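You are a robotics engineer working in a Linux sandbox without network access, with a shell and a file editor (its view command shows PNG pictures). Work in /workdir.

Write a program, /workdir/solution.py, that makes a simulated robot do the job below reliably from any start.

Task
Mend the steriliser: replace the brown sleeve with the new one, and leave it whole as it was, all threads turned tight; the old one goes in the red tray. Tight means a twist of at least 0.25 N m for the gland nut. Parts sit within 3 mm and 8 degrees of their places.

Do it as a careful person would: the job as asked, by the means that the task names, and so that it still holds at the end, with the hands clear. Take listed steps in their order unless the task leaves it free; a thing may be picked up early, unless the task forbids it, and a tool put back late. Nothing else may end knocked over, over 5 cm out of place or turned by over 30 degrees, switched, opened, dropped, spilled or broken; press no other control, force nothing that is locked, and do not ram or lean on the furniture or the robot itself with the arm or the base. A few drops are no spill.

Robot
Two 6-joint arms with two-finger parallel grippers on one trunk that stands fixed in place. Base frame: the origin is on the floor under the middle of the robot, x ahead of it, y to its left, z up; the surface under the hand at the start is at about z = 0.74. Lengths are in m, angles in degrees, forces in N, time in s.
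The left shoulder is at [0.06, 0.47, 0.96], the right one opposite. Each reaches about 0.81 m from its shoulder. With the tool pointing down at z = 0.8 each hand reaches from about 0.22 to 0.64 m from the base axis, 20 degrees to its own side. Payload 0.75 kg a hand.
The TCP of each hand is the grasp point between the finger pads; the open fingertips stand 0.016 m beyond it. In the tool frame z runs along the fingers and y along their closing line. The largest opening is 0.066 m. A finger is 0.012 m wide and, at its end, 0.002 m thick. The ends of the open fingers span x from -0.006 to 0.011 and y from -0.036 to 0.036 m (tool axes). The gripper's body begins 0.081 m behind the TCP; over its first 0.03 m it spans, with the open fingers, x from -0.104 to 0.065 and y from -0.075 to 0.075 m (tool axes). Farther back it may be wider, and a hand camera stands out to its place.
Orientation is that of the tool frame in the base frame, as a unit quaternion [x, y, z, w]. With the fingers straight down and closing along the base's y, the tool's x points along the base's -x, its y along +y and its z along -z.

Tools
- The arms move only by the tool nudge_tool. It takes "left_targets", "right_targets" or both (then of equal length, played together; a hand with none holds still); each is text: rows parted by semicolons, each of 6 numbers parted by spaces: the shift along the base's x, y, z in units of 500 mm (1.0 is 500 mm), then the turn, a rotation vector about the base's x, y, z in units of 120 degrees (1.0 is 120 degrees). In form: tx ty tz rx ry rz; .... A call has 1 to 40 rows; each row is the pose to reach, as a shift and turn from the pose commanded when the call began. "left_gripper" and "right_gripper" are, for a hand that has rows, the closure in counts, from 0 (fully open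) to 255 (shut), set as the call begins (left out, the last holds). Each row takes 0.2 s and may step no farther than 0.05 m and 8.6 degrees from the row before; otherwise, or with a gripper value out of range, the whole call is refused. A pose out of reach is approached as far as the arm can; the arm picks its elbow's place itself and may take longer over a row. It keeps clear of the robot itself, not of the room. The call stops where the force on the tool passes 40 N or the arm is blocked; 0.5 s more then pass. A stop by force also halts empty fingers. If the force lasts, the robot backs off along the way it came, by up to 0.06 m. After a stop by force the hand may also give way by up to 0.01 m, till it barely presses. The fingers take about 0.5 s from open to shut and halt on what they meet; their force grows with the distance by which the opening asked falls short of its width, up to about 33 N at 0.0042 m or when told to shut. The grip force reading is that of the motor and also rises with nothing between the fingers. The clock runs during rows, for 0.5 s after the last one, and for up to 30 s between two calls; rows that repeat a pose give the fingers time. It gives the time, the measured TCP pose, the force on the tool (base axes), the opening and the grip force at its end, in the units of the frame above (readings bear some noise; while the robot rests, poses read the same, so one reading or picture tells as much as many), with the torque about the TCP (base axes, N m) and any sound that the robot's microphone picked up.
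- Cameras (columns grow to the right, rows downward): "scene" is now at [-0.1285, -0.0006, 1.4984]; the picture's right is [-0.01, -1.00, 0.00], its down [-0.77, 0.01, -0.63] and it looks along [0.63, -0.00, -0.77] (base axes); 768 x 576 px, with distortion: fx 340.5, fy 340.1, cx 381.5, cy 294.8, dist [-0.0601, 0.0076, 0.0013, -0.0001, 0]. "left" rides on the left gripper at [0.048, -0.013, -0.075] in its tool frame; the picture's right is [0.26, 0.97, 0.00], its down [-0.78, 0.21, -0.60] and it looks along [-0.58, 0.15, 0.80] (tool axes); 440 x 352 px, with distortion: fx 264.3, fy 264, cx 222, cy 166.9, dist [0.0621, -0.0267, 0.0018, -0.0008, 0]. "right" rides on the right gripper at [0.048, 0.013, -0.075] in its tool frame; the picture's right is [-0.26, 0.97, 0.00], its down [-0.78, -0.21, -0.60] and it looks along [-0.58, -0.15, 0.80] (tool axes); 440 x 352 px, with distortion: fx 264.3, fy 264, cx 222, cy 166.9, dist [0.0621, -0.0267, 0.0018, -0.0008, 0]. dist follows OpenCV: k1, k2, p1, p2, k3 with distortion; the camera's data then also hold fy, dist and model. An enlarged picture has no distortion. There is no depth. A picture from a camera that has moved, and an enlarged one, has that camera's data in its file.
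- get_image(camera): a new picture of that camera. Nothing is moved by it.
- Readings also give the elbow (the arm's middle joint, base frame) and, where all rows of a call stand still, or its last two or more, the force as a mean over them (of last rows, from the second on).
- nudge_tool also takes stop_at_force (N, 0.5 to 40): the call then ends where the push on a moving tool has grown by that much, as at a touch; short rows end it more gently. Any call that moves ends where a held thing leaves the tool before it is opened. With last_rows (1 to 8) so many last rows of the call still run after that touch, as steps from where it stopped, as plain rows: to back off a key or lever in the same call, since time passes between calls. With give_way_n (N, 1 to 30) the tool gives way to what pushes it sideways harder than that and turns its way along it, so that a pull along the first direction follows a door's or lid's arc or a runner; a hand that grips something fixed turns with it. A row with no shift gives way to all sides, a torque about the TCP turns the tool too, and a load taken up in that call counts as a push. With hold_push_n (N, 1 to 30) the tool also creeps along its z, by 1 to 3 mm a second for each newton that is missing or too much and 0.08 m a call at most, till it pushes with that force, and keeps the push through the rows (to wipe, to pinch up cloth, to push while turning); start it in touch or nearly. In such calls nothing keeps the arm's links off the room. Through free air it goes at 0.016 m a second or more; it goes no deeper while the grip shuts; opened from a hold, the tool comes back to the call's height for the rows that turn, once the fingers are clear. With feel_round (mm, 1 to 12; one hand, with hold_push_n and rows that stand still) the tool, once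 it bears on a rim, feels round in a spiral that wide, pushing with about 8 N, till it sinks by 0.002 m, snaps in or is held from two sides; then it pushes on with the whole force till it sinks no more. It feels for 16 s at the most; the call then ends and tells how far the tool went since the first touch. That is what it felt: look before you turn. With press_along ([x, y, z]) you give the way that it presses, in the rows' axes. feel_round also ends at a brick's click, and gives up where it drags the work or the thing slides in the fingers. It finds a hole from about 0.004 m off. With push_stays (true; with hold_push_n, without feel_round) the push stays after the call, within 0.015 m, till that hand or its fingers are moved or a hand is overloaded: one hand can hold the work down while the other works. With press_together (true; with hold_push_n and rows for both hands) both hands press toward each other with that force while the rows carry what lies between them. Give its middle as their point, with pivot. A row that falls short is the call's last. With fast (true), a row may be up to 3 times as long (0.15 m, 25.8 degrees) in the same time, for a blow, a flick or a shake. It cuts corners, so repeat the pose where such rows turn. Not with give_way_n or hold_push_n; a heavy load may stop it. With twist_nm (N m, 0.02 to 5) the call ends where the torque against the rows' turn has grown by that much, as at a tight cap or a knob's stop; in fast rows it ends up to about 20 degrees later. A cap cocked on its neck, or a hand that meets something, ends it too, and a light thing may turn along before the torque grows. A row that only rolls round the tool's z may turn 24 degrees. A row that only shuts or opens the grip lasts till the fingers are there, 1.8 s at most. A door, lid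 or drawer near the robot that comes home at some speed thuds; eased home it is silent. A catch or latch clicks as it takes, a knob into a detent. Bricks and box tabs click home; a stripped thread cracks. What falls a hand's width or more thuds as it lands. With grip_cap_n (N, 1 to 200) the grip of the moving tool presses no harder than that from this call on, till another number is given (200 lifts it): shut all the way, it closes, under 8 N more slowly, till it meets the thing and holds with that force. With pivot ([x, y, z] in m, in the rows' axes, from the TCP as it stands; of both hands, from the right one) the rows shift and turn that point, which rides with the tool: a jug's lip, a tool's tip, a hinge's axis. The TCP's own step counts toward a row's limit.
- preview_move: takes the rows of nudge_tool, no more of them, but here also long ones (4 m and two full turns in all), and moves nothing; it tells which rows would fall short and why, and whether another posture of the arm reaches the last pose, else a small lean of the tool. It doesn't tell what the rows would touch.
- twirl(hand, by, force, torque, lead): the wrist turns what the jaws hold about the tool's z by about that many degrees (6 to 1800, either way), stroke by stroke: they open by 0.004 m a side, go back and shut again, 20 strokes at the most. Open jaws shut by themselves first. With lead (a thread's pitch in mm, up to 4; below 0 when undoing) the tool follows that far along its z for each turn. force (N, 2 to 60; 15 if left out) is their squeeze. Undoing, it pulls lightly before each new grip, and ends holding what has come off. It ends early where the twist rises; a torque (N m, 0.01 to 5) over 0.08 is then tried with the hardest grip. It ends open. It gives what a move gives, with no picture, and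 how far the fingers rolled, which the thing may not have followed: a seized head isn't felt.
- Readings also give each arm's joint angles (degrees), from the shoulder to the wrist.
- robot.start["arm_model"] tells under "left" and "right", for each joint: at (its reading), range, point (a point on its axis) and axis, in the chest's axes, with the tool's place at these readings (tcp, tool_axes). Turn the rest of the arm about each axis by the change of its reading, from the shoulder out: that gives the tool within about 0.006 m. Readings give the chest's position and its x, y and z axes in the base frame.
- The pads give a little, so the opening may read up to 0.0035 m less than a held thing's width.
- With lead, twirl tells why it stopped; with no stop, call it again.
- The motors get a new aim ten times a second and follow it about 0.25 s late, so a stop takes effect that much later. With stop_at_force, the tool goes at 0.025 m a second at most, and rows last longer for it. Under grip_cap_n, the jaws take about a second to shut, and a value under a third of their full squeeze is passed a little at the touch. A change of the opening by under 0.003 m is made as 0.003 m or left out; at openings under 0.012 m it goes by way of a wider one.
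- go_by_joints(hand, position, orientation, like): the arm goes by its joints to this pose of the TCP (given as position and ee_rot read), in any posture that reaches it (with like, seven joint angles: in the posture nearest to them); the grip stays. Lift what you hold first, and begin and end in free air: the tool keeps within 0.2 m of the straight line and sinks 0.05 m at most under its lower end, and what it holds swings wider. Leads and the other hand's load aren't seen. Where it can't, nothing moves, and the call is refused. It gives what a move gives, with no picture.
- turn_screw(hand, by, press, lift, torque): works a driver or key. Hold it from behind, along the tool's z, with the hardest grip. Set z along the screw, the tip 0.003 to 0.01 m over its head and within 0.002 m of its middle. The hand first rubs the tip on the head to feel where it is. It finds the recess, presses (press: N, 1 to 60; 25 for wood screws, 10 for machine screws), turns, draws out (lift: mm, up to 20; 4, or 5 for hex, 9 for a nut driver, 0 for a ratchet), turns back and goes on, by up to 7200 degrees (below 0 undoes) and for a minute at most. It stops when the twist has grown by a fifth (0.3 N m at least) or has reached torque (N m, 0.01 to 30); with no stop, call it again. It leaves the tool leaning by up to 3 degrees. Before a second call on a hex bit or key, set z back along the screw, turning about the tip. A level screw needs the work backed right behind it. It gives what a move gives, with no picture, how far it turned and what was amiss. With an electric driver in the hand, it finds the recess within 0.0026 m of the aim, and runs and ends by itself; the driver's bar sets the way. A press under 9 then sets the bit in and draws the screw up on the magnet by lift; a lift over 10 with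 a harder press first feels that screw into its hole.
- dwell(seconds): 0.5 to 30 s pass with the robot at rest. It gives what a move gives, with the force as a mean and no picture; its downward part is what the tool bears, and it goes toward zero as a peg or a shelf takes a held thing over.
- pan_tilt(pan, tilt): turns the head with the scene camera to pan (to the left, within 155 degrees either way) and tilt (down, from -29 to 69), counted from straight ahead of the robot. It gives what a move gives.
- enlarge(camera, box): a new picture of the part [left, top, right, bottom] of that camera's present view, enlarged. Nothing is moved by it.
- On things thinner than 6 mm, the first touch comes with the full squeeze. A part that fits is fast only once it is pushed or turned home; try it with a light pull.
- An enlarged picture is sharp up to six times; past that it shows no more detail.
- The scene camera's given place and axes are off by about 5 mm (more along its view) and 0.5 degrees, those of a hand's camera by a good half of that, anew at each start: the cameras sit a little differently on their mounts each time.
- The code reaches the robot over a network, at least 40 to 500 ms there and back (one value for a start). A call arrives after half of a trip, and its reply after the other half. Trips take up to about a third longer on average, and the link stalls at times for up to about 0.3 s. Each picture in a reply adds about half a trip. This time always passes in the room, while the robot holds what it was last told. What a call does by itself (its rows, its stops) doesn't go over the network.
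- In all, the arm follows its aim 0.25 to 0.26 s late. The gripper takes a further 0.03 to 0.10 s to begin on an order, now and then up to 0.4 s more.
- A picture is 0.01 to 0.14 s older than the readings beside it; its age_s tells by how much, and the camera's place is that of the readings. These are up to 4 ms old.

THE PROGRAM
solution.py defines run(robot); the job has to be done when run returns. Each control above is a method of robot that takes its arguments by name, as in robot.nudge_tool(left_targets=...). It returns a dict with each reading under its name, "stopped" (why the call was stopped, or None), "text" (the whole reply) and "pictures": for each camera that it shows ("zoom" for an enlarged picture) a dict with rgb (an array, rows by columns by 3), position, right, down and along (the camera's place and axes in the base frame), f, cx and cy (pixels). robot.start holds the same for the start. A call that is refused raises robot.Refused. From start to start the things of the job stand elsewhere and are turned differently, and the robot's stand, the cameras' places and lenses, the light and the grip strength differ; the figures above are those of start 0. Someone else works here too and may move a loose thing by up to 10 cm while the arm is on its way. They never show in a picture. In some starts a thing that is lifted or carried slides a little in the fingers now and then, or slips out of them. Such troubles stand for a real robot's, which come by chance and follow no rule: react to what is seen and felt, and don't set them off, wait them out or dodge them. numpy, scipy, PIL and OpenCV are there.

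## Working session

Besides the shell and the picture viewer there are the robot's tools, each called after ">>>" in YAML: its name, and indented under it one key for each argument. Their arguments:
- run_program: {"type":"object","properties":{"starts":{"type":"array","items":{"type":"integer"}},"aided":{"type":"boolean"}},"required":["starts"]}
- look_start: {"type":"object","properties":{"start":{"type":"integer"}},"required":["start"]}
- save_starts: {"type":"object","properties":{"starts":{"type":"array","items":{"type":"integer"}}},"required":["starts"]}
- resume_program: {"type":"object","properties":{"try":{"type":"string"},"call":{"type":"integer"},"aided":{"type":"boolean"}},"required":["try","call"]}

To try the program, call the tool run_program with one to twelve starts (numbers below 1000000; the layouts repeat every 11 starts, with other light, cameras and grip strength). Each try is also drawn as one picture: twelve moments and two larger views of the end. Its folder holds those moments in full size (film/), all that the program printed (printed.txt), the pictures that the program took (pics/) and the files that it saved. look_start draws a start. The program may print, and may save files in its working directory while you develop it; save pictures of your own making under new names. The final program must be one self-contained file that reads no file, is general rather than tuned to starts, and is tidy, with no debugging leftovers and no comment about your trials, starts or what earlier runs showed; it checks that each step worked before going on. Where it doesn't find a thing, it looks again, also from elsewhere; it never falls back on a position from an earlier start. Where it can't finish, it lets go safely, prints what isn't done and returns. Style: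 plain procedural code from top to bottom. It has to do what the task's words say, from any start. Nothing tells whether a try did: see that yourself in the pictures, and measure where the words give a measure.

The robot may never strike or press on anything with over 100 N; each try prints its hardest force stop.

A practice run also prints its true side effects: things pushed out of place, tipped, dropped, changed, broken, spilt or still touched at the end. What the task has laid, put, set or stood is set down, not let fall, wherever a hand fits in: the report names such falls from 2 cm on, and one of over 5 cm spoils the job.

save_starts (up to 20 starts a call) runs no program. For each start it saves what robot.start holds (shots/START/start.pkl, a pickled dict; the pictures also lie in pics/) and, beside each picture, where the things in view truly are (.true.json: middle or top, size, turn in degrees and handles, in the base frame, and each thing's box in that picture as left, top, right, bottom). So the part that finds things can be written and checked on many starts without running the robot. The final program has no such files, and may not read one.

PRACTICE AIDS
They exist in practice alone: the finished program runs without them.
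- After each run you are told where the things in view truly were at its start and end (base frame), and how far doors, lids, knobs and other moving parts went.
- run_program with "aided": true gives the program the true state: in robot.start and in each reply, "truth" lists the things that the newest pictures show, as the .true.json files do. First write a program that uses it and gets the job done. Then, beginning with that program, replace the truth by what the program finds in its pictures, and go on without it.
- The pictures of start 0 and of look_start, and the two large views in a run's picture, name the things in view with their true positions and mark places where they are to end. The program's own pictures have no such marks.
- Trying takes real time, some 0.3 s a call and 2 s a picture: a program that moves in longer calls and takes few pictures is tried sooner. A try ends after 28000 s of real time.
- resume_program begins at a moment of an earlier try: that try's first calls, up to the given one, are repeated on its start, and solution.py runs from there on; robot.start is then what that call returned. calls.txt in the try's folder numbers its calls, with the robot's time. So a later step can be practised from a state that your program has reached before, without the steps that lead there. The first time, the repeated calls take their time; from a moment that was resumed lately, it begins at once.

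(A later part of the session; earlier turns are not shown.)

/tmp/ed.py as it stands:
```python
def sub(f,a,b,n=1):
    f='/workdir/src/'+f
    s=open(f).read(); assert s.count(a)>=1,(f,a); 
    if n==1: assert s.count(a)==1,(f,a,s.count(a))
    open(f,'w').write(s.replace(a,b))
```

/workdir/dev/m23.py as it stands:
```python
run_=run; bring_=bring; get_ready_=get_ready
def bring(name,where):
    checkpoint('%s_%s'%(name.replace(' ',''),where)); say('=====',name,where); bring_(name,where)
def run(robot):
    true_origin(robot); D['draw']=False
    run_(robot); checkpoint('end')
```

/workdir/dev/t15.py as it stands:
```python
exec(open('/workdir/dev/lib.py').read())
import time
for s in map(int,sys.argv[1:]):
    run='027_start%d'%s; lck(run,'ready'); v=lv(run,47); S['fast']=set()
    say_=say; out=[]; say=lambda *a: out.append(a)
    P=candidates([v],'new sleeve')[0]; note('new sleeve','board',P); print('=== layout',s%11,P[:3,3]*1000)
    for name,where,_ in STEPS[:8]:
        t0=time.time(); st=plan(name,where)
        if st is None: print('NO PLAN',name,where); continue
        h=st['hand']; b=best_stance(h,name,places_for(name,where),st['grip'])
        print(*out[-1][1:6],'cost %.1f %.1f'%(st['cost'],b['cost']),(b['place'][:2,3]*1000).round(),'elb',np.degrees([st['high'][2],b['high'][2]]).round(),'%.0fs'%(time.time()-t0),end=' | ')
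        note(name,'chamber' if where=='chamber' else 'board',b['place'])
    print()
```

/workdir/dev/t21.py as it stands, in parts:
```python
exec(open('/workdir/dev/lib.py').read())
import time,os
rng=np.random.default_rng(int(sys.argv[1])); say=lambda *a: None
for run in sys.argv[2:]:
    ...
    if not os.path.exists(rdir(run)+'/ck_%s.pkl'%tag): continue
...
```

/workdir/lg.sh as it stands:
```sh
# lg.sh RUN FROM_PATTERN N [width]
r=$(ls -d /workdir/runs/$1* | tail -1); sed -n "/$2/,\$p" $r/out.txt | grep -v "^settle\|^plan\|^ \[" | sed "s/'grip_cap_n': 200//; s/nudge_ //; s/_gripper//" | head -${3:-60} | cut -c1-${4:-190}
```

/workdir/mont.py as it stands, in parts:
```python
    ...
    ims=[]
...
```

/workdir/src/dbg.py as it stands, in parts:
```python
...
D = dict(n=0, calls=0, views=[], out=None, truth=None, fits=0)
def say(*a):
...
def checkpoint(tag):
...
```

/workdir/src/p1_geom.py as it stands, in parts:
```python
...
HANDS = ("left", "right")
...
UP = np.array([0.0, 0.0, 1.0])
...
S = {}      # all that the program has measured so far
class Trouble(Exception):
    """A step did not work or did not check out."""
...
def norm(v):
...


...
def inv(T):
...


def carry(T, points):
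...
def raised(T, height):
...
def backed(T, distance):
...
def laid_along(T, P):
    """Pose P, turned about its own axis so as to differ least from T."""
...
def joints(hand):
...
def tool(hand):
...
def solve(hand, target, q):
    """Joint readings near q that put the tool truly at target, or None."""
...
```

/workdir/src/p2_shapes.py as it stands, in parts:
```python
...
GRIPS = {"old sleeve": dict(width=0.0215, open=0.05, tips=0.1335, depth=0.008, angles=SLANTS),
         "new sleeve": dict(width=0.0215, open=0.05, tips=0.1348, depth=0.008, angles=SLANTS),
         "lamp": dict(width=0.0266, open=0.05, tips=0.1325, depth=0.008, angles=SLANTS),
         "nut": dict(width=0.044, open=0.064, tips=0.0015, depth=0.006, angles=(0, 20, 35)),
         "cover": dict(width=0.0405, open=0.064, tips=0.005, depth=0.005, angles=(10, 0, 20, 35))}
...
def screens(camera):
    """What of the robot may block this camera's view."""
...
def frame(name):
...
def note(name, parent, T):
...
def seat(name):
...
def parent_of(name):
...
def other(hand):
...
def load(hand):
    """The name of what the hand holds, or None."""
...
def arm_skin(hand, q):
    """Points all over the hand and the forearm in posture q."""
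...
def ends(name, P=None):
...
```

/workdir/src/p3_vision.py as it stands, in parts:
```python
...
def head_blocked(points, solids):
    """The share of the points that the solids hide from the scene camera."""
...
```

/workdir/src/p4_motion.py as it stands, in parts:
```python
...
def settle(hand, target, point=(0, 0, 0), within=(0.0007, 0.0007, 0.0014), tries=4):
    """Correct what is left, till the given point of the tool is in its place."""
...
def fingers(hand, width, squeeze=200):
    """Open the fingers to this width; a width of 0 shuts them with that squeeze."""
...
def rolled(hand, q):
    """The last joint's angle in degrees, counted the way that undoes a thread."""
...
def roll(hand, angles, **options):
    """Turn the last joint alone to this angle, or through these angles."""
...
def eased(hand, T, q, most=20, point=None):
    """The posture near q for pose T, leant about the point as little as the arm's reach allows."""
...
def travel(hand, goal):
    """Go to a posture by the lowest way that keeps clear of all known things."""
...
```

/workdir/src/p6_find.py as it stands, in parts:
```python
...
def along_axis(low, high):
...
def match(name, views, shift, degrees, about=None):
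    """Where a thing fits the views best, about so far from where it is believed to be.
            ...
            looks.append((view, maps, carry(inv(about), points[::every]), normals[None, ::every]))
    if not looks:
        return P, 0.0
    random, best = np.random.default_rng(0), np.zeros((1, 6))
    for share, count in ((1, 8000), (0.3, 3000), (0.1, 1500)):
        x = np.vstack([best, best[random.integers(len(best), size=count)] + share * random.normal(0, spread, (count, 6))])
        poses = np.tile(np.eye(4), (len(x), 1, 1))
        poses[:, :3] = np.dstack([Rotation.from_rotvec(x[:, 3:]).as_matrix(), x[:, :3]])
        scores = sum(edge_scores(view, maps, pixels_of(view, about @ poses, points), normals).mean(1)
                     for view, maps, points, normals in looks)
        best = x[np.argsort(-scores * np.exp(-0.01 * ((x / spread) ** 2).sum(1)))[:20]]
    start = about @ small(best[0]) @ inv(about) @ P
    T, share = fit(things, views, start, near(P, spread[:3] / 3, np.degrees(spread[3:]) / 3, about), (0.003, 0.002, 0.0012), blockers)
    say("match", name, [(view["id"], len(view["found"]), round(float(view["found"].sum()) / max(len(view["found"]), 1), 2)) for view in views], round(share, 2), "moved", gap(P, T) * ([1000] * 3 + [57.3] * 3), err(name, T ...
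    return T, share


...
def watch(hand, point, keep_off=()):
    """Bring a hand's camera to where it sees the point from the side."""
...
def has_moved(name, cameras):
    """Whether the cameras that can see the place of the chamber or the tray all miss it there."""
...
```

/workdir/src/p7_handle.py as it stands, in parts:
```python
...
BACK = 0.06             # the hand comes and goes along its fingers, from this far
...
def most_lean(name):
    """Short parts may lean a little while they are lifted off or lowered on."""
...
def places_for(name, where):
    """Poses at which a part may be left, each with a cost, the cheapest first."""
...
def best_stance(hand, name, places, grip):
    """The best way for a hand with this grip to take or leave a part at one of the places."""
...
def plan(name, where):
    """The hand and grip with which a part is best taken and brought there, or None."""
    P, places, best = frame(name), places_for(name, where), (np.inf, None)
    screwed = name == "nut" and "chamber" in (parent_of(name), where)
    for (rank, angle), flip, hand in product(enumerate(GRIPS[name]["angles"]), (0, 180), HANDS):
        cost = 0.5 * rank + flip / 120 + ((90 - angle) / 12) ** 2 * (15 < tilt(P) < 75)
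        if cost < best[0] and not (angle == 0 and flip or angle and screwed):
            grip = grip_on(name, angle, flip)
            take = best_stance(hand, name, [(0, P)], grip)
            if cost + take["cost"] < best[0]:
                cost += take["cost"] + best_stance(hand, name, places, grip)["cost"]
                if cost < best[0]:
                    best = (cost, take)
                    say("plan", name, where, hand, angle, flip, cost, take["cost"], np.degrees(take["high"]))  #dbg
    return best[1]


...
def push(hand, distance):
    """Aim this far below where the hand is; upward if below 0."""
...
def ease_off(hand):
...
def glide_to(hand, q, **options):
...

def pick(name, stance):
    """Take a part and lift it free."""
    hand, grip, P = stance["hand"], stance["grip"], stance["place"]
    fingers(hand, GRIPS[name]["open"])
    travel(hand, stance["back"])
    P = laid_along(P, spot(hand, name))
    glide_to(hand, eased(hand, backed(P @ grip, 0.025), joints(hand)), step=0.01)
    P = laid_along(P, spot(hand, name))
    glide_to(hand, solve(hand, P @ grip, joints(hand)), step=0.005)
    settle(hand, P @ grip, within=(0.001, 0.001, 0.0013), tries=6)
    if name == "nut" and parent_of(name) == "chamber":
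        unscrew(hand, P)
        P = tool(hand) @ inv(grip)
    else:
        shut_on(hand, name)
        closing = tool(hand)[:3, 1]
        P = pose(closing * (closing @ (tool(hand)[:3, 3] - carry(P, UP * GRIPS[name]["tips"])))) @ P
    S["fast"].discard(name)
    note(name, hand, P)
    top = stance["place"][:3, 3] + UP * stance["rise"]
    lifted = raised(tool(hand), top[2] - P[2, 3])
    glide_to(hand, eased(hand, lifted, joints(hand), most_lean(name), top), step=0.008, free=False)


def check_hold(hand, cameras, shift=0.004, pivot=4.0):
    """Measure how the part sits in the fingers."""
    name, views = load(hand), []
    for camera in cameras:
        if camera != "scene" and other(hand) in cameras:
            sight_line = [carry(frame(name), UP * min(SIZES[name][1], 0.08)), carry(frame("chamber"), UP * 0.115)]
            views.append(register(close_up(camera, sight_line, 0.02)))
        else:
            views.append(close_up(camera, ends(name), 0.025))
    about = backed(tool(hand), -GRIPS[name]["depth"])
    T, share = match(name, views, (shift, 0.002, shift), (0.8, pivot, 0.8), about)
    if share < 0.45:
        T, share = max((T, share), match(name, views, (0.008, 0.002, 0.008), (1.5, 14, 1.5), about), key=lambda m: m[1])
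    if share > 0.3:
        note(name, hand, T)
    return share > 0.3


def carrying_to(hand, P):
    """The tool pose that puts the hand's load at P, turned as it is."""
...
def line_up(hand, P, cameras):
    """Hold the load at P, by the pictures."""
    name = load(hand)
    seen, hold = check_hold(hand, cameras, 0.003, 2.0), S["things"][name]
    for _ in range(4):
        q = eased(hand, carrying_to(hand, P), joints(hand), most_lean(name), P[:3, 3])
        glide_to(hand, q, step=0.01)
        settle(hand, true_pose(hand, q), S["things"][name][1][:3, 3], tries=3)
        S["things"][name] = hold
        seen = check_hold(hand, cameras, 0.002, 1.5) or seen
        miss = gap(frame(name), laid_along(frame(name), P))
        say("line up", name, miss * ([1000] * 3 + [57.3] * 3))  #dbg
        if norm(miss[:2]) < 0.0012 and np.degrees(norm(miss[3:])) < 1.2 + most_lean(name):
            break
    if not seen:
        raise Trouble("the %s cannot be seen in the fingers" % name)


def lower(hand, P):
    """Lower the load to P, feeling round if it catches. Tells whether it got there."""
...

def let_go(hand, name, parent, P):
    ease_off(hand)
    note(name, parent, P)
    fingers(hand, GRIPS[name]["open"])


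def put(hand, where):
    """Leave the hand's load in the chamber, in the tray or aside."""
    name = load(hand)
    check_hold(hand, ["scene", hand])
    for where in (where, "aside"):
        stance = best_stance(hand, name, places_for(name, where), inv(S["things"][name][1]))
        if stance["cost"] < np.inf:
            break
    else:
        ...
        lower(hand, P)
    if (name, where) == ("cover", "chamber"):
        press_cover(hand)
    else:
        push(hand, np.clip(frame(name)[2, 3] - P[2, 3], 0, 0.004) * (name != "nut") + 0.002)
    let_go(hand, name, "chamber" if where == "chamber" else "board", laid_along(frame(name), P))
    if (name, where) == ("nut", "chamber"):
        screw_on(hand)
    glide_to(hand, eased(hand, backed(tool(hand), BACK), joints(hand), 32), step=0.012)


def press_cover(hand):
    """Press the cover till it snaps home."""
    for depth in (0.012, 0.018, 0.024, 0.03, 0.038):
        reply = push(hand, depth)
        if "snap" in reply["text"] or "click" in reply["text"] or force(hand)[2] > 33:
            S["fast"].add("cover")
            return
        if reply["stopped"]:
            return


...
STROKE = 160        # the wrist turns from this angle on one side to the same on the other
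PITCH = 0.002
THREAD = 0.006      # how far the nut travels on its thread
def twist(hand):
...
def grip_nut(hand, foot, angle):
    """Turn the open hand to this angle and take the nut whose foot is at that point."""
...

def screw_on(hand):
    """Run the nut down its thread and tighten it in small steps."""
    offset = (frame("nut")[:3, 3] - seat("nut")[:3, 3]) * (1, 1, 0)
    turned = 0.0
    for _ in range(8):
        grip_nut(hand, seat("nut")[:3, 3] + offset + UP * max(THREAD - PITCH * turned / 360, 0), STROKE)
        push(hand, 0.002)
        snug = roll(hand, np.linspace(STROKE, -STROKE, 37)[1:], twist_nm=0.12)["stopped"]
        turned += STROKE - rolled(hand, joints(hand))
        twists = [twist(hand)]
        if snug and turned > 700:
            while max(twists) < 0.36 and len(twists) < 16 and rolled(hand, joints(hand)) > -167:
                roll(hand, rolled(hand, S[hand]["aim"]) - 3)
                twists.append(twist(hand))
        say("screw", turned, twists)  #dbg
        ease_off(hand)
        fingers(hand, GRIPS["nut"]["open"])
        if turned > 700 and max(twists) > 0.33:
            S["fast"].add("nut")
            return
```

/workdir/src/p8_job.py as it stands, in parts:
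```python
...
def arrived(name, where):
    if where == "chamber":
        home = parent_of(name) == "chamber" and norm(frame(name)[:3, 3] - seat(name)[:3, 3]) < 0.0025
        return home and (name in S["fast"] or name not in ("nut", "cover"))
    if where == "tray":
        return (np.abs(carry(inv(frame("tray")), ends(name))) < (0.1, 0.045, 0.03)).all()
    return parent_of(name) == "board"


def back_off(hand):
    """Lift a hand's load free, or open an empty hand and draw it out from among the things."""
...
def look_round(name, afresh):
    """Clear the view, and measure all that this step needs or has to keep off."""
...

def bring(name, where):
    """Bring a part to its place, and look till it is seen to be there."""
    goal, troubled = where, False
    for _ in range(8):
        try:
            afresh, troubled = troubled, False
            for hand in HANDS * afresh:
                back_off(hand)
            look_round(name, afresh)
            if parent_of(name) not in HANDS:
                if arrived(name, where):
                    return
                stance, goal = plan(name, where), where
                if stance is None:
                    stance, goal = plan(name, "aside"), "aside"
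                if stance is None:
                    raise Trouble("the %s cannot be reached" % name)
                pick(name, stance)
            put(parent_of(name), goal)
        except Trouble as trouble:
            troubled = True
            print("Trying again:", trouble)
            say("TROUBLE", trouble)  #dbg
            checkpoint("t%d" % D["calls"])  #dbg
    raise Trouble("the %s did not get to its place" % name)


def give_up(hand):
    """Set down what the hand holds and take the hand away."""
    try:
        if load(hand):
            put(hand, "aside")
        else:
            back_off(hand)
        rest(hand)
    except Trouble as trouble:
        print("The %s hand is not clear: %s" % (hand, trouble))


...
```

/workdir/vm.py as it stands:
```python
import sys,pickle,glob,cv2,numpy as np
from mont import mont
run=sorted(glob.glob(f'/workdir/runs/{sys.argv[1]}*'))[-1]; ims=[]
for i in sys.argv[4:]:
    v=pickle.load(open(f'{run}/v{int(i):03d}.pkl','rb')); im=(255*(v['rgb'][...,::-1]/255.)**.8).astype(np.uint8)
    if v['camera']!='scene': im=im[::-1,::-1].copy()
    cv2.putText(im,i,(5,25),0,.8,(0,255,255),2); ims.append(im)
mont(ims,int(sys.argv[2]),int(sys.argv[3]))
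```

```bash
cd /workdir && cat > /tmp/ed5.py <<'EOF'
exec(open('/tmp/ed.py').read())
f='p7_handle.py'
sub(f,'''    screwed = name == "nut" and "chamber" in (parent_of(name), where)
''','''    screwed = (name, parent_of(name)) == ("nut", "chamber")
''')
sub(f,'''def pick(name, stance):
    """Take a part and lift it free."""
    hand, grip, P''','''def approach(name, stance):
    """Bring the open fingers round a part. Gives its pose as the hand's camera saw it."""
    hand, grip, P''')
sub(f,'''    settle(hand, P @ grip, within=(0.001, 0.001, 0.0013), tries=6)
''','''    settle(hand, P @ grip, within=(0.001, 0.001, 0.0013), tries=6)
    return P


def withdraw(hand):
    glide_to(hand, eased(hand, backed(tool(hand), BACK), joints(hand), 32), step=0.012)


def pick(name, stance):
    """Take a part and lift it free."""
    hand, grip, P = stance["hand"], stance["grip"], approach(name, stance)
''')
s=open('/workdir/src/'+f).read()
a=s.index('def put('); b=s.index('def press_cover(')
s=s[:a]+'''def insert(hand, P, rise, cameras):
    """Line the load up above P and lower it there."""
    name, above = load(hand), raised(P, rise)
    for _ in range(3):
        line_up(hand, above, cameras)
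        if (rise < 0.05 or lower(hand, raised(above, -0.028))) and lower(hand, P):
            return
        glide_to(hand, eased(hand, carrying_to(hand, above), joints(hand), most_lean(name), above[:3, 3]),
                 step=0.008, free=False)
    raise Trouble("the %s does not go in" % name)


def put(hand, where):
    """Leave the hand's load in the chamber, in the tray or aside; aside too if there is no other way."""
    name, cameras = load(hand), ["scene", hand]
    check_hold(hand, cameras)
    for where in (where, "aside"):
        stance = best_stance(hand, name, places_for(name, where), inv(S["things"][name][1]))
        if stance["cost"] < np.inf:
            break
    else:
        raise Trouble("there is no way to set the %s down" % name)
    P, rise = stance["place"], stance["rise"]
    travel(hand, stance["high"])
    if where != "aside" and has_moved(where, cameras):
        raise Trouble("the %s is not where it was" % where)
    check_hold(hand, cameras)
    if where == "chamber":
        if watch(other(hand), carry(frame("chamber"), UP * 0.17), [arm_skin(hand, joints(hand)) - UP * rise]):
            unseen = head_blocked(carry(raised(P, rise), along_axis(0, 0.04)), screens("scene"))
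            cameras = [hand if unseen > 0.5 else "scene", other(hand)]
        loose = {"nut": THREAD, "cover": 0.001}.get(name, 0)
        P = raised(P, loose)
        insert(hand, P, rise - loose, cameras)
    elif name == "lamp":
        insert(hand, P, rise, cameras)
    else:
        glide_to(hand, solve(hand, carrying_to(hand, raised(P, 0.012)), joints(hand)), step=0.01)
        settle(hand, carrying_to(hand, raised(P, 0.012)), within=(0.002, 0.002, 0.004), tries=2)
        lower(hand, P)
    if (name, where) == ("cover", "chamber"):
        press_cover(hand)
    else:
        push(hand, np.clip(frame(name)[2, 3] - P[2, 3], 0, 0.004) * (name != "nut") + 0.002)
    ease_off(hand)
    note(name, "chamber" if where == "chamber" else "board", laid_along(frame(name), P))
    fingers(hand, GRIPS[name]["open"])
    withdraw(hand)


'''+s[b:]
a=s.index('def let_go('); b=s.index('def insert(')
s=s[:a]+s[b:]
a=s.index('def screw_on(')
s=s[:a]+'''def tighten(stance):
    """Run the nut down its thread and tighten it in small steps."""
    hand, above = stance["hand"], np.clip(frame("nut")[2, 3] - seat("nut")[2, 3], 0, THREAD)
    home = approach("nut", stance)[:3, 3] - UP * above
    for _ in range(8):
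        grip_nut(hand, home + UP * max(above, 0), STROKE)
        push(hand, 0.002)
        snug = roll(hand, np.linspace(STROKE, -STROKE, 37)[1:], twist_nm=0.12)["stopped"]
        above -= PITCH * (STROKE - rolled(hand, joints(hand))) / 360
        twists = [twist(hand)]
        if snug and above < 0.002:
            while max(twists) < 0.36 and len(twists) < 16 and rolled(hand, joints(hand)) > -167:
                roll(hand, rolled(hand, S[hand]["aim"]) - 3)
                twists.append(twist(hand))
        say("screw", above * 1000, twists)  #dbg
        ease_off(hand)
        note("nut", "chamber", raised(seat("nut"), max(above, 0)))
        fingers(hand, GRIPS["nut"]["open"])
        if above < 0.002 and max(twists) > 0.33:
            S["fast"].add("nut")
            break
    withdraw(hand)
'''
open('/workdir/src/'+f,'w').write(s)
f='p8_job.py'
sub(f,'''        glide_to(hand, eased(hand, backed(tool(hand), BACK), joints(hand), 32), step=0.012)
''','''        withdraw(hand)
''')
s=open('/workdir/src/'+f).read()
a=s.index('def bring('); b=s.index('def give_up(')
s=s[:a]+'''def advance(name, where):
    """Do what takes a part nearer to its place."""
    if parent_of(name) not in HANDS:
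        stance = plan(name, where) or plan(name, "aside")
        if stance is None:
            raise Trouble("the %s cannot be reached" % name)
        if name == "nut" and parent_of(name) == where:
            tighten(stance)
            return
        pick(name, stance)
    put(parent_of(name), where)


def bring(name, where):
    """Bring a part to its place, and look till it is seen to be there."""
    troubled = False
    for _ in range(10):
        afresh, troubled = troubled, False
        try:
            if afresh:
                for hand in HANDS:
                    back_off(hand)
            look_round(name, afresh)
            if arrived(name, where):
                return
            advance(name, where)
        except Trouble as trouble:
            troubled = True
            print("Trying again:", trouble)
            say("TROUBLE", trouble)  #dbg
            checkpoint("t%d" % D["calls"])  #dbg
    raise Trouble("the %s did not get to its place" % name)


'''+s[b:]
open('/workdir/src/'+f,'w').write(s)
sub(f,'''        return (np.abs(carry(inv(frame("tray")), ends(name))) < (0.1, 0.045, 0.03)).all()''','''        inside_tray = (np.abs(carry(inv(frame("tray")), ends(name))) < (0.1, 0.045, 0.03)).all()
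        return parent_of(name) == "board" and inside_tray''')
EOF
python3 /tmp/ed5.py; python3 - <<'EOF'
import glob,re,numpy as np
np.set_printoptions(precision=1,suppress=True,linewidth=200)
for f in sorted(glob.glob('/workdir/runs/032_start*/out.txt')):
    L=open(f).read().split('\n'); s=f[-10:-8]; out=[]; n=0
    for i,l in enumerate(L):
        if l.startswith('====='): step=l[6:]; n=0
        m=re.match(r'match ([a-z ]+) (\[\(.*?\), \(.*?\)\]) \S+ moved \[(.*?)\]',l)
        if m and not L[i+1].startswith('confirm'):
            mv=np.array(m.group(3).split(),float); n+=1
            if np.linalg.norm(mv[:3])>(8 if n==1 else 4) or min(v[2] for v in eval(m.group(2)) if v[1]>20)<.4: print(s,step,n,m.group(2),mv)
EOF
```

```text
44 cover aside 1 [(64, 46, 0.33), (65, 160, 0.76)] [-0.2  0.3 -0.7  0.2  1.2 -0. ]
44 old sleeve tray 2 [(232, 265, 0.81), (233, 74, 0.5)] [-1.1  2.4  6.5  0.   0.9 -0.6]
44 nut chamber 2 [(308, 65, 0.56), (309, 215, 0.4)] [-1.1  1.1  4.3  3.6 -2.8  0. ]
44 nut chamber 3 [(308, 66, 0.47), (309, 214, 0.42)] [-1.   1.2  4.4  4.2 -2.7  0. ]
44 nut chamber 4 [(311, 209, 0.47), (312, 110, 0.84)] [ 2.1 -0.3 -3.7 -2.1  1.5 -0. ]
44 lamp chamber 2 [(429, 128, 0.88), (430, 61, 0.59)] [ 5.9  2.9 -1.2  0.9 -1.7 -0. ]
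44 lamp chamber 3 [(432, 131, 0.89), (433, 105, 0.56)] [-9.2  0.6  1.6  0.1  3.   0. ]
44 cover chamber 2 [(471, 56, 0.28), (472, 160, 0.76)] [-0.   0.1 -0.8  0.3  0.1  0. ]
45 new sleeve chamber 2 [(257, 35, 0.66), (258, 80, 0.48)] [19.8 17.4  3.5  5.  -6.   0.1]
45 new sleeve chamber 3 [(260, 76, 0.61), (261, 103, 0.12)] [-3.7 -4.5 -1.1 -1.1  0.8 -0.1]
45 new sleeve chamber 4 [(260, 75, 0.68), (261, 112, 0.62)] [-20.6 -17.   -4.2  -4.9   6.5  -0.1]
45 nut chamber 1 [(311, 44, 0.18), (312, 224, 0.6)] [-0.2  1.  -0.3 -0.3  1.5  0. ]
45 cover chamber 2 [(433, 72, 0.54), (434, 159, 0.69)] [ 1.2  1.9 -5.   2.7  1.8  0. ]
46 cover aside 1 [(65, 55, 0.38), (66, 159, 0.83)] [ 0.6 -0.9  0.7  0.2  1.   0. ]
46 cover aside 2 [(68, 60, 0.36), (69, 161, 0.77)] [-0.7  0.6 -1.1  0.   0.3 -0. ]
47 new sleeve chamber 2 [(273, 188, 0.72), (274, 77, 0.51)] [-2.6  3.9  0.1  1.   1.3  0. ]
47 nut chamber 2 [(317, 59, 0.34), (318, 221, 0.58)] [-0.   0.3  0.3  0.2  0.3  0. ]
48 cover aside 1 [(64, 42, 0.26), (65, 150, 0.79)] [ 0.7  0.7 -1.2  0.8  1.2  0. ]
48 old sleeve tray 2 [(226, 26, 0.17), (227, 64, 0.86)] [-0.8 -1.2  0.5 -0.   0.1 -0.5]
48 nut chamber 2 [(321, 69, 0.26), (322, 206, 0.61)] [ 0.1 -0.4  0.2  0.1  0.1 -0. ]
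48 lamp chamber 1 [(405, 172, 0.84), (406, 66, 0.38)] [ 0.1 -1.1 -0.   0.4  0.2  0. ]
48 lamp chamber 2 [(409, 151, 0.76), (410, 67, 0.63)] [-2.4 -3.2  0.2 -1.5  1.1 -0. ]
48 cover chamber 2 [(468, 42, 0.26), (469, 149, 0.72)] [ 0.2  0.1 -0.9 -0.4  0.2  0. ]
49 nut chamber 2 [(373, 61, 0.13), (374, 230, 0.64)] [ 0.9  1.  -1.6 -0.1  0.1 -0. ]
53 cover aside 1 [(63, 48, 0.32), (64, 152, 0.77)] [ 0.9  0.2 -1.5 -0.5  1.3  0. ]
53 nut aside 1 [(195, 38, 0.34), (196, 206, 0.67)] [ 0.2  0.   3.  -1.8 -1.1  0. ]
54 cover aside 1 [(64, 48, 0.27), (65, 158, 0.76)] [ 0.2 -1.1  1.2  0.4  1.   0. ]
```

```bash
cd /workdir && sh lg.sh 032_start45 "===== new sleeve" 45 150 | grep "match new\|line up\|lower\|travel"; grep "^plan new" runs/032_start45/out.txt; python3 vm.py 032_start45 3 520 254 255 257 258 260 261
```

```text
match new sleeve [(240, 208, 0.63)] 0.63 moved [-0.01 -0.05  0.02 -0.01  0.   -0.  ] 
travel left 1 0.0222 17
match new sleeve [(246, 108, 0.88)] 0.88 moved [ 0.28  0.29 -1.03  0.47 -0.09 -0.51] 
match new sleeve [(248, 97, 0.78)] 0.78 moved [-0.15  0.34 -0.71  0.42  0.08 -0.44] 
match new sleeve [(253, 136, 0.41), (254, 76, 0.83)] 0.56 moved [ 0.87  1.21  0.27  0.13  0.69 -0.13] 
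travel left 11 0.004 24
match new sleeve [(257, 35, 0.66), (258, 80, 0.48)] 0.53 moved [19.84 17.42  3.45  4.95 -5.99  0.05] 
travel right 1 0.0104 15
match new sleeve [(260, 76, 0.61), (261, 103, 0.12)] 0.33 moved [-3.66 -4.47 -1.07 -1.06  0.77 -0.05] 
match new sleeve [(260, 75, 0.68), (261, 112, 0.62)] 0.65 moved [-20.63 -17.04  -4.22  -4.92   6.47  -0.09] 
match new sleeve [(266, 75, 0.74), (267, 106, 0.69)] 0.71 moved [-0.23  0.24  0.18  0.16  0.01  0.  ] 
line up new sleeve [ 0.82 -0.67 -1.68 -0.26 -0.02  0.  ]
lower 3.8012
lower 2.5052
plan new sleeve chamber left 50 0 19.5033 5.5923 [20.84 62.37 24.68 27.63 86.2  -3.48]
plan new sleeve chamber left 60 0 10.8422 0.1543 [29.89 53.74 38.72 -0.4  74.92 27.01]
plan new sleeve chamber left 75 0 9.2203 0.2157 [ 32.57  42.    64.76 -12.13  48.54  37.17]Traceback (most recent call last):
  File "/workdir/vm.py", line 5, in <module>
    v=pickle.load(open(f'{run}/v{int(i):03d}.pkl','rb')); im=(255*(v['rgb'][...,::-1]/255.)**.8).astype(np.uint8)
                  ~~~~^^^^^^^^^^^^^^^^^^^^^^^^^^^^^^^^^
FileNotFoundError: [Errno 2] No such file or directory: '/workdir/runs/032_start45/v255.pkl'
```

View /workdir/pics/m.png

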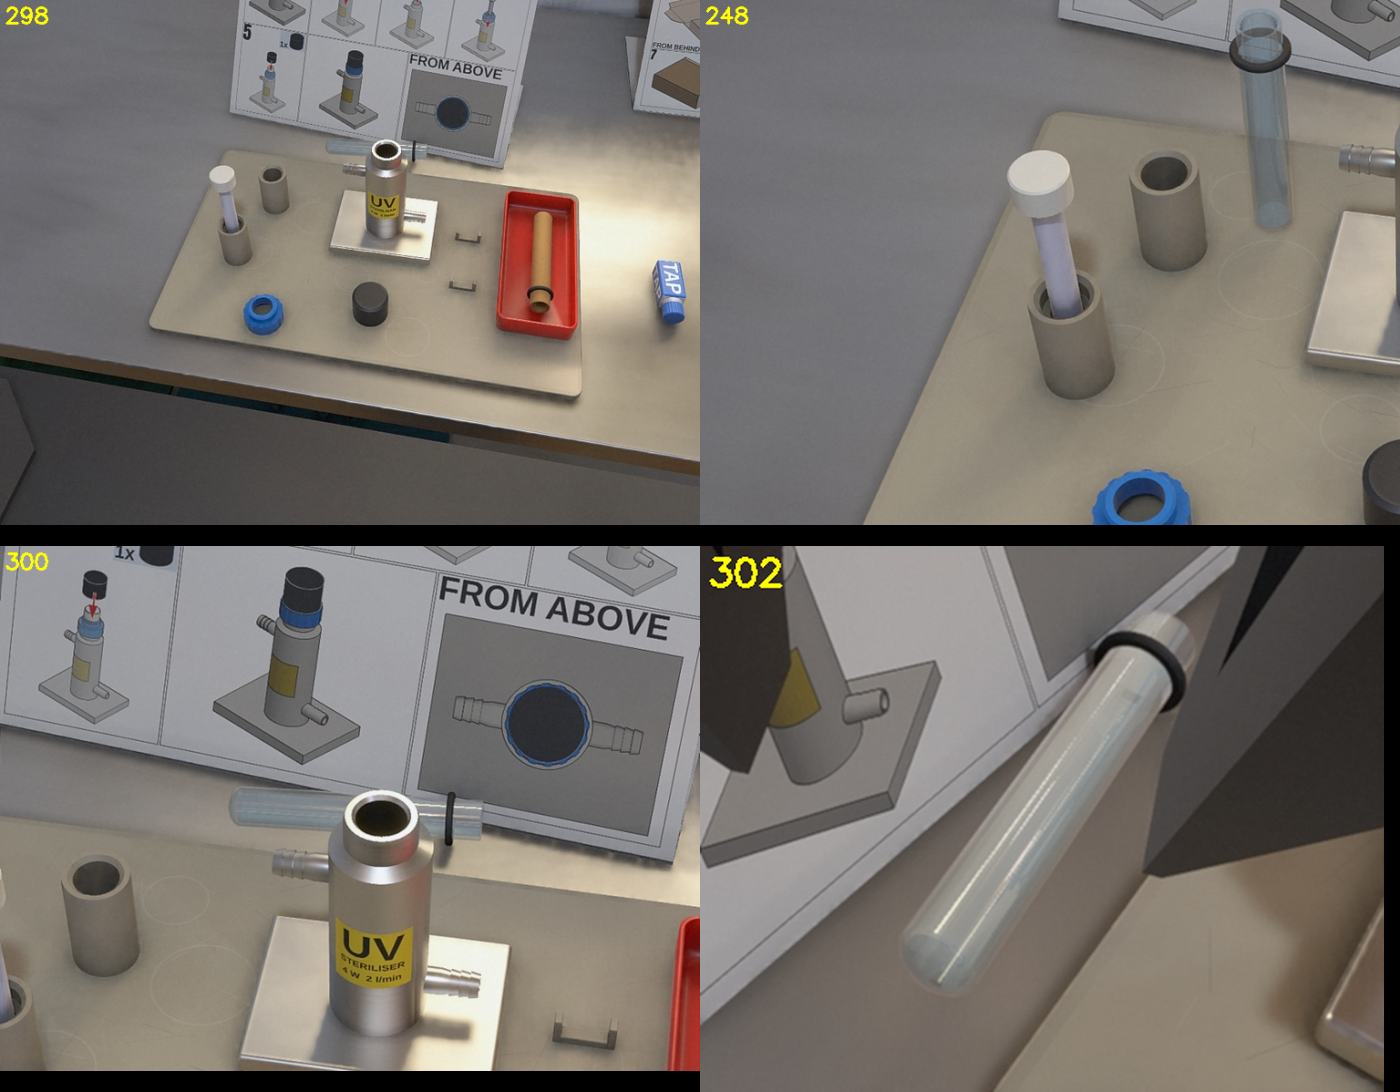

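```bash
cd /workdir && python3 vm.py 032_start45 3 440 253 254 257 258 260 261
```

```text
(no output)
```

View /workdir/pics/m.png

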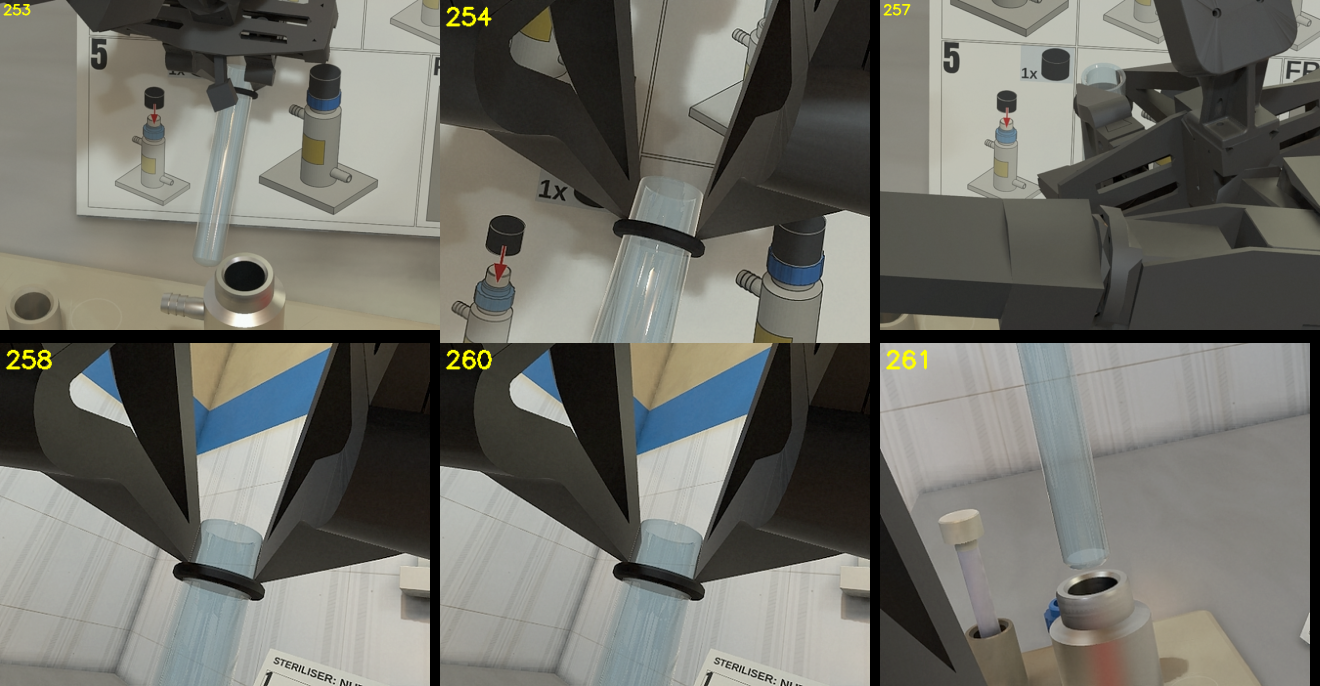

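```bash
cd /workdir && python3 - <<'EOF'
exec(open('/tmp/ed.py').read())
f='p7_handle.py'
sub(f,'''        raise Trouble("the %s is not where it was" % where)
    check_hold(hand, cameras)
''','''        raise Trouble("the %s is not where it was" % where)
''')
sub(f,'''    else:
        glide_to(hand, solve(hand, carrying_to(hand, raised(P, 0.012))''','''    else:
        check_hold(hand, cameras)
        glide_to(hand, solve(hand, carrying_to(hand, raised(P, 0.012))''')
sub(f,'check_hold(hand, cameras, 0.003, 2.0), S','check_hold(hand, cameras), S')
sub(f,'''        T, share = max((T, share), match(name, views, (0.008, 0.002, 0.008), (1.5, 14, 1.5), about), key=lambda m: m[1])
''','''        far, far_share = match(name, views, (0.008, 0.002, 0.008), (1.5, 14, 1.5), about)
        if far_share > share + 0.08:
            T, share = far, far_share
''')
f='p6_find.py'
sub(f,'''normals).mean(1)
                     for view, maps, points, normals in looks)''','''normals).sum(1) / max(len(points), 70)
                     for view, maps, points, normals in looks)''')
EOF
python3 build.py dev/m23.py && python3 -m pyflakes solution.py 2>/dev/null | head; (timeout 560 python3 dev/t21.py 1 032_start44 032_start49 030_start35 > /tmp/a.txt 2>&1 & timeout 560 python3 dev/t15.py 12 13 19 20 > /tmp/b.txt 2>&1; wait; grep nut /tmp/a.txt | tr -d "'"; cat /tmp/b.txt | sed 's/ | /\n   /g; s/chamber/ch/; s/cost //' | grep -v "cover ch\|lamp ch\|^ *$")
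```

```text
44 nut [A3, NONE(-203,165,r88,bx229), A3, NONE(-113,139,r11,bx319), 7, 2] 3s
49 nut [5, 5, 5, NONE(-83,8,r12,bx306), 6, 5] 5s
35 nut [0, 6, 5, 11, 11, 6] 3s
=== layout 1 [106.88  54.5   -1.43]
cover aside left 0 0 0.7 1.5 [-130.    0.] elb [ 71. 106.] 4s
   lamp aside left 30 0 cost 1.0 0.7 [-75. 175.] elb [ 85. 132.] 3s
   nut aside left 0 0 cost 0.2 3.6 [-20. 300.] elb [ 73. 129.] 0s
   old sleeve tray right 75 180 cost 2.7 2.4 [  42. -194.] elb [70. 99.] 3s
   new sleeve ch left 75 0 cost 0.4 5.4 [0. 0.] elb [72. 67.] 1s
   nut chamber left 0 0 cost 0.4 0.2 [0. 0.] elb [129.  73.] 0s
=== layout 2 [112.6  111.33 -10.  ]
cover aside left 10 0 0.7 0.4 [-130.    0.] elb [ 79. 114.] 1s
   lamp aside left 30 0 cost 0.9 0.7 [-75. 175.] elb [ 84. 127.] 3s
   nut aside left 0 0 cost 0.2 2.9 [-130.   90.] elb [ 70. 123.] 2s
   old sleeve tray right 75 0 cost 3.0 3.0 [  42. -196.] elb [40. 83.] 3s
   new sleeve ch left 30 0 cost 0.2 0.7 [0. 0.] elb [94. 85.] 2s
   nut chamber left 0 0 cost 1.7 0.2 [0. 0.] elb [123.  70.] 1s
=== layout 8 [ 16.64 242.29   0.  ]
cover aside right 10 0 0.7 0.1 [-130.    0.] elb [49. 92.] 2s
   lamp aside right 40 0 cost 1.4 0.1 [-75. 175.] elb [67. 52.] 2s
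   nut aside right 0 0 cost 1.3 2.4 [-160.   90.] elb [27. 55.] 2s
   old sleeve tray right 75 0 cost 3.7 3.2 [-103. -195.] elb [92. 74.] 4s
   new sleeve ch left 40 0 cost 1.3 0.7 [0. 0.] elb [108.  54.] 2s
   nut chamber right 20 0 cost 2.0 0.2 [0. 0.] elb [79. 69.] 2s
=== layout 9 [-87.16 -44.85   0.  ]
cover aside left 10 0 0.7 4.0 [-20. 300.] elb [ 48. 120.] 8s
   lamp aside right 40 0 cost 1.3 0.1 [-75. 175.] elb [67. 38.] 1s
   nut aside left 0 0 cost 0.7 5.7 [-90. 310.] elb [ 39. 134.] 2s
   old sleeve tray right 90 180 cost 3.7 1.7 [  42. -196.] elb [101. 116.] 4s
   new sleeve ch left 30 0 cost 0.0 0.5 [0. 0.] elb [85. 63.] 3s
   nut chamber left 0 0 cost 0.5 0.7 [0. 0.] elb [134.  39.] 2s
```

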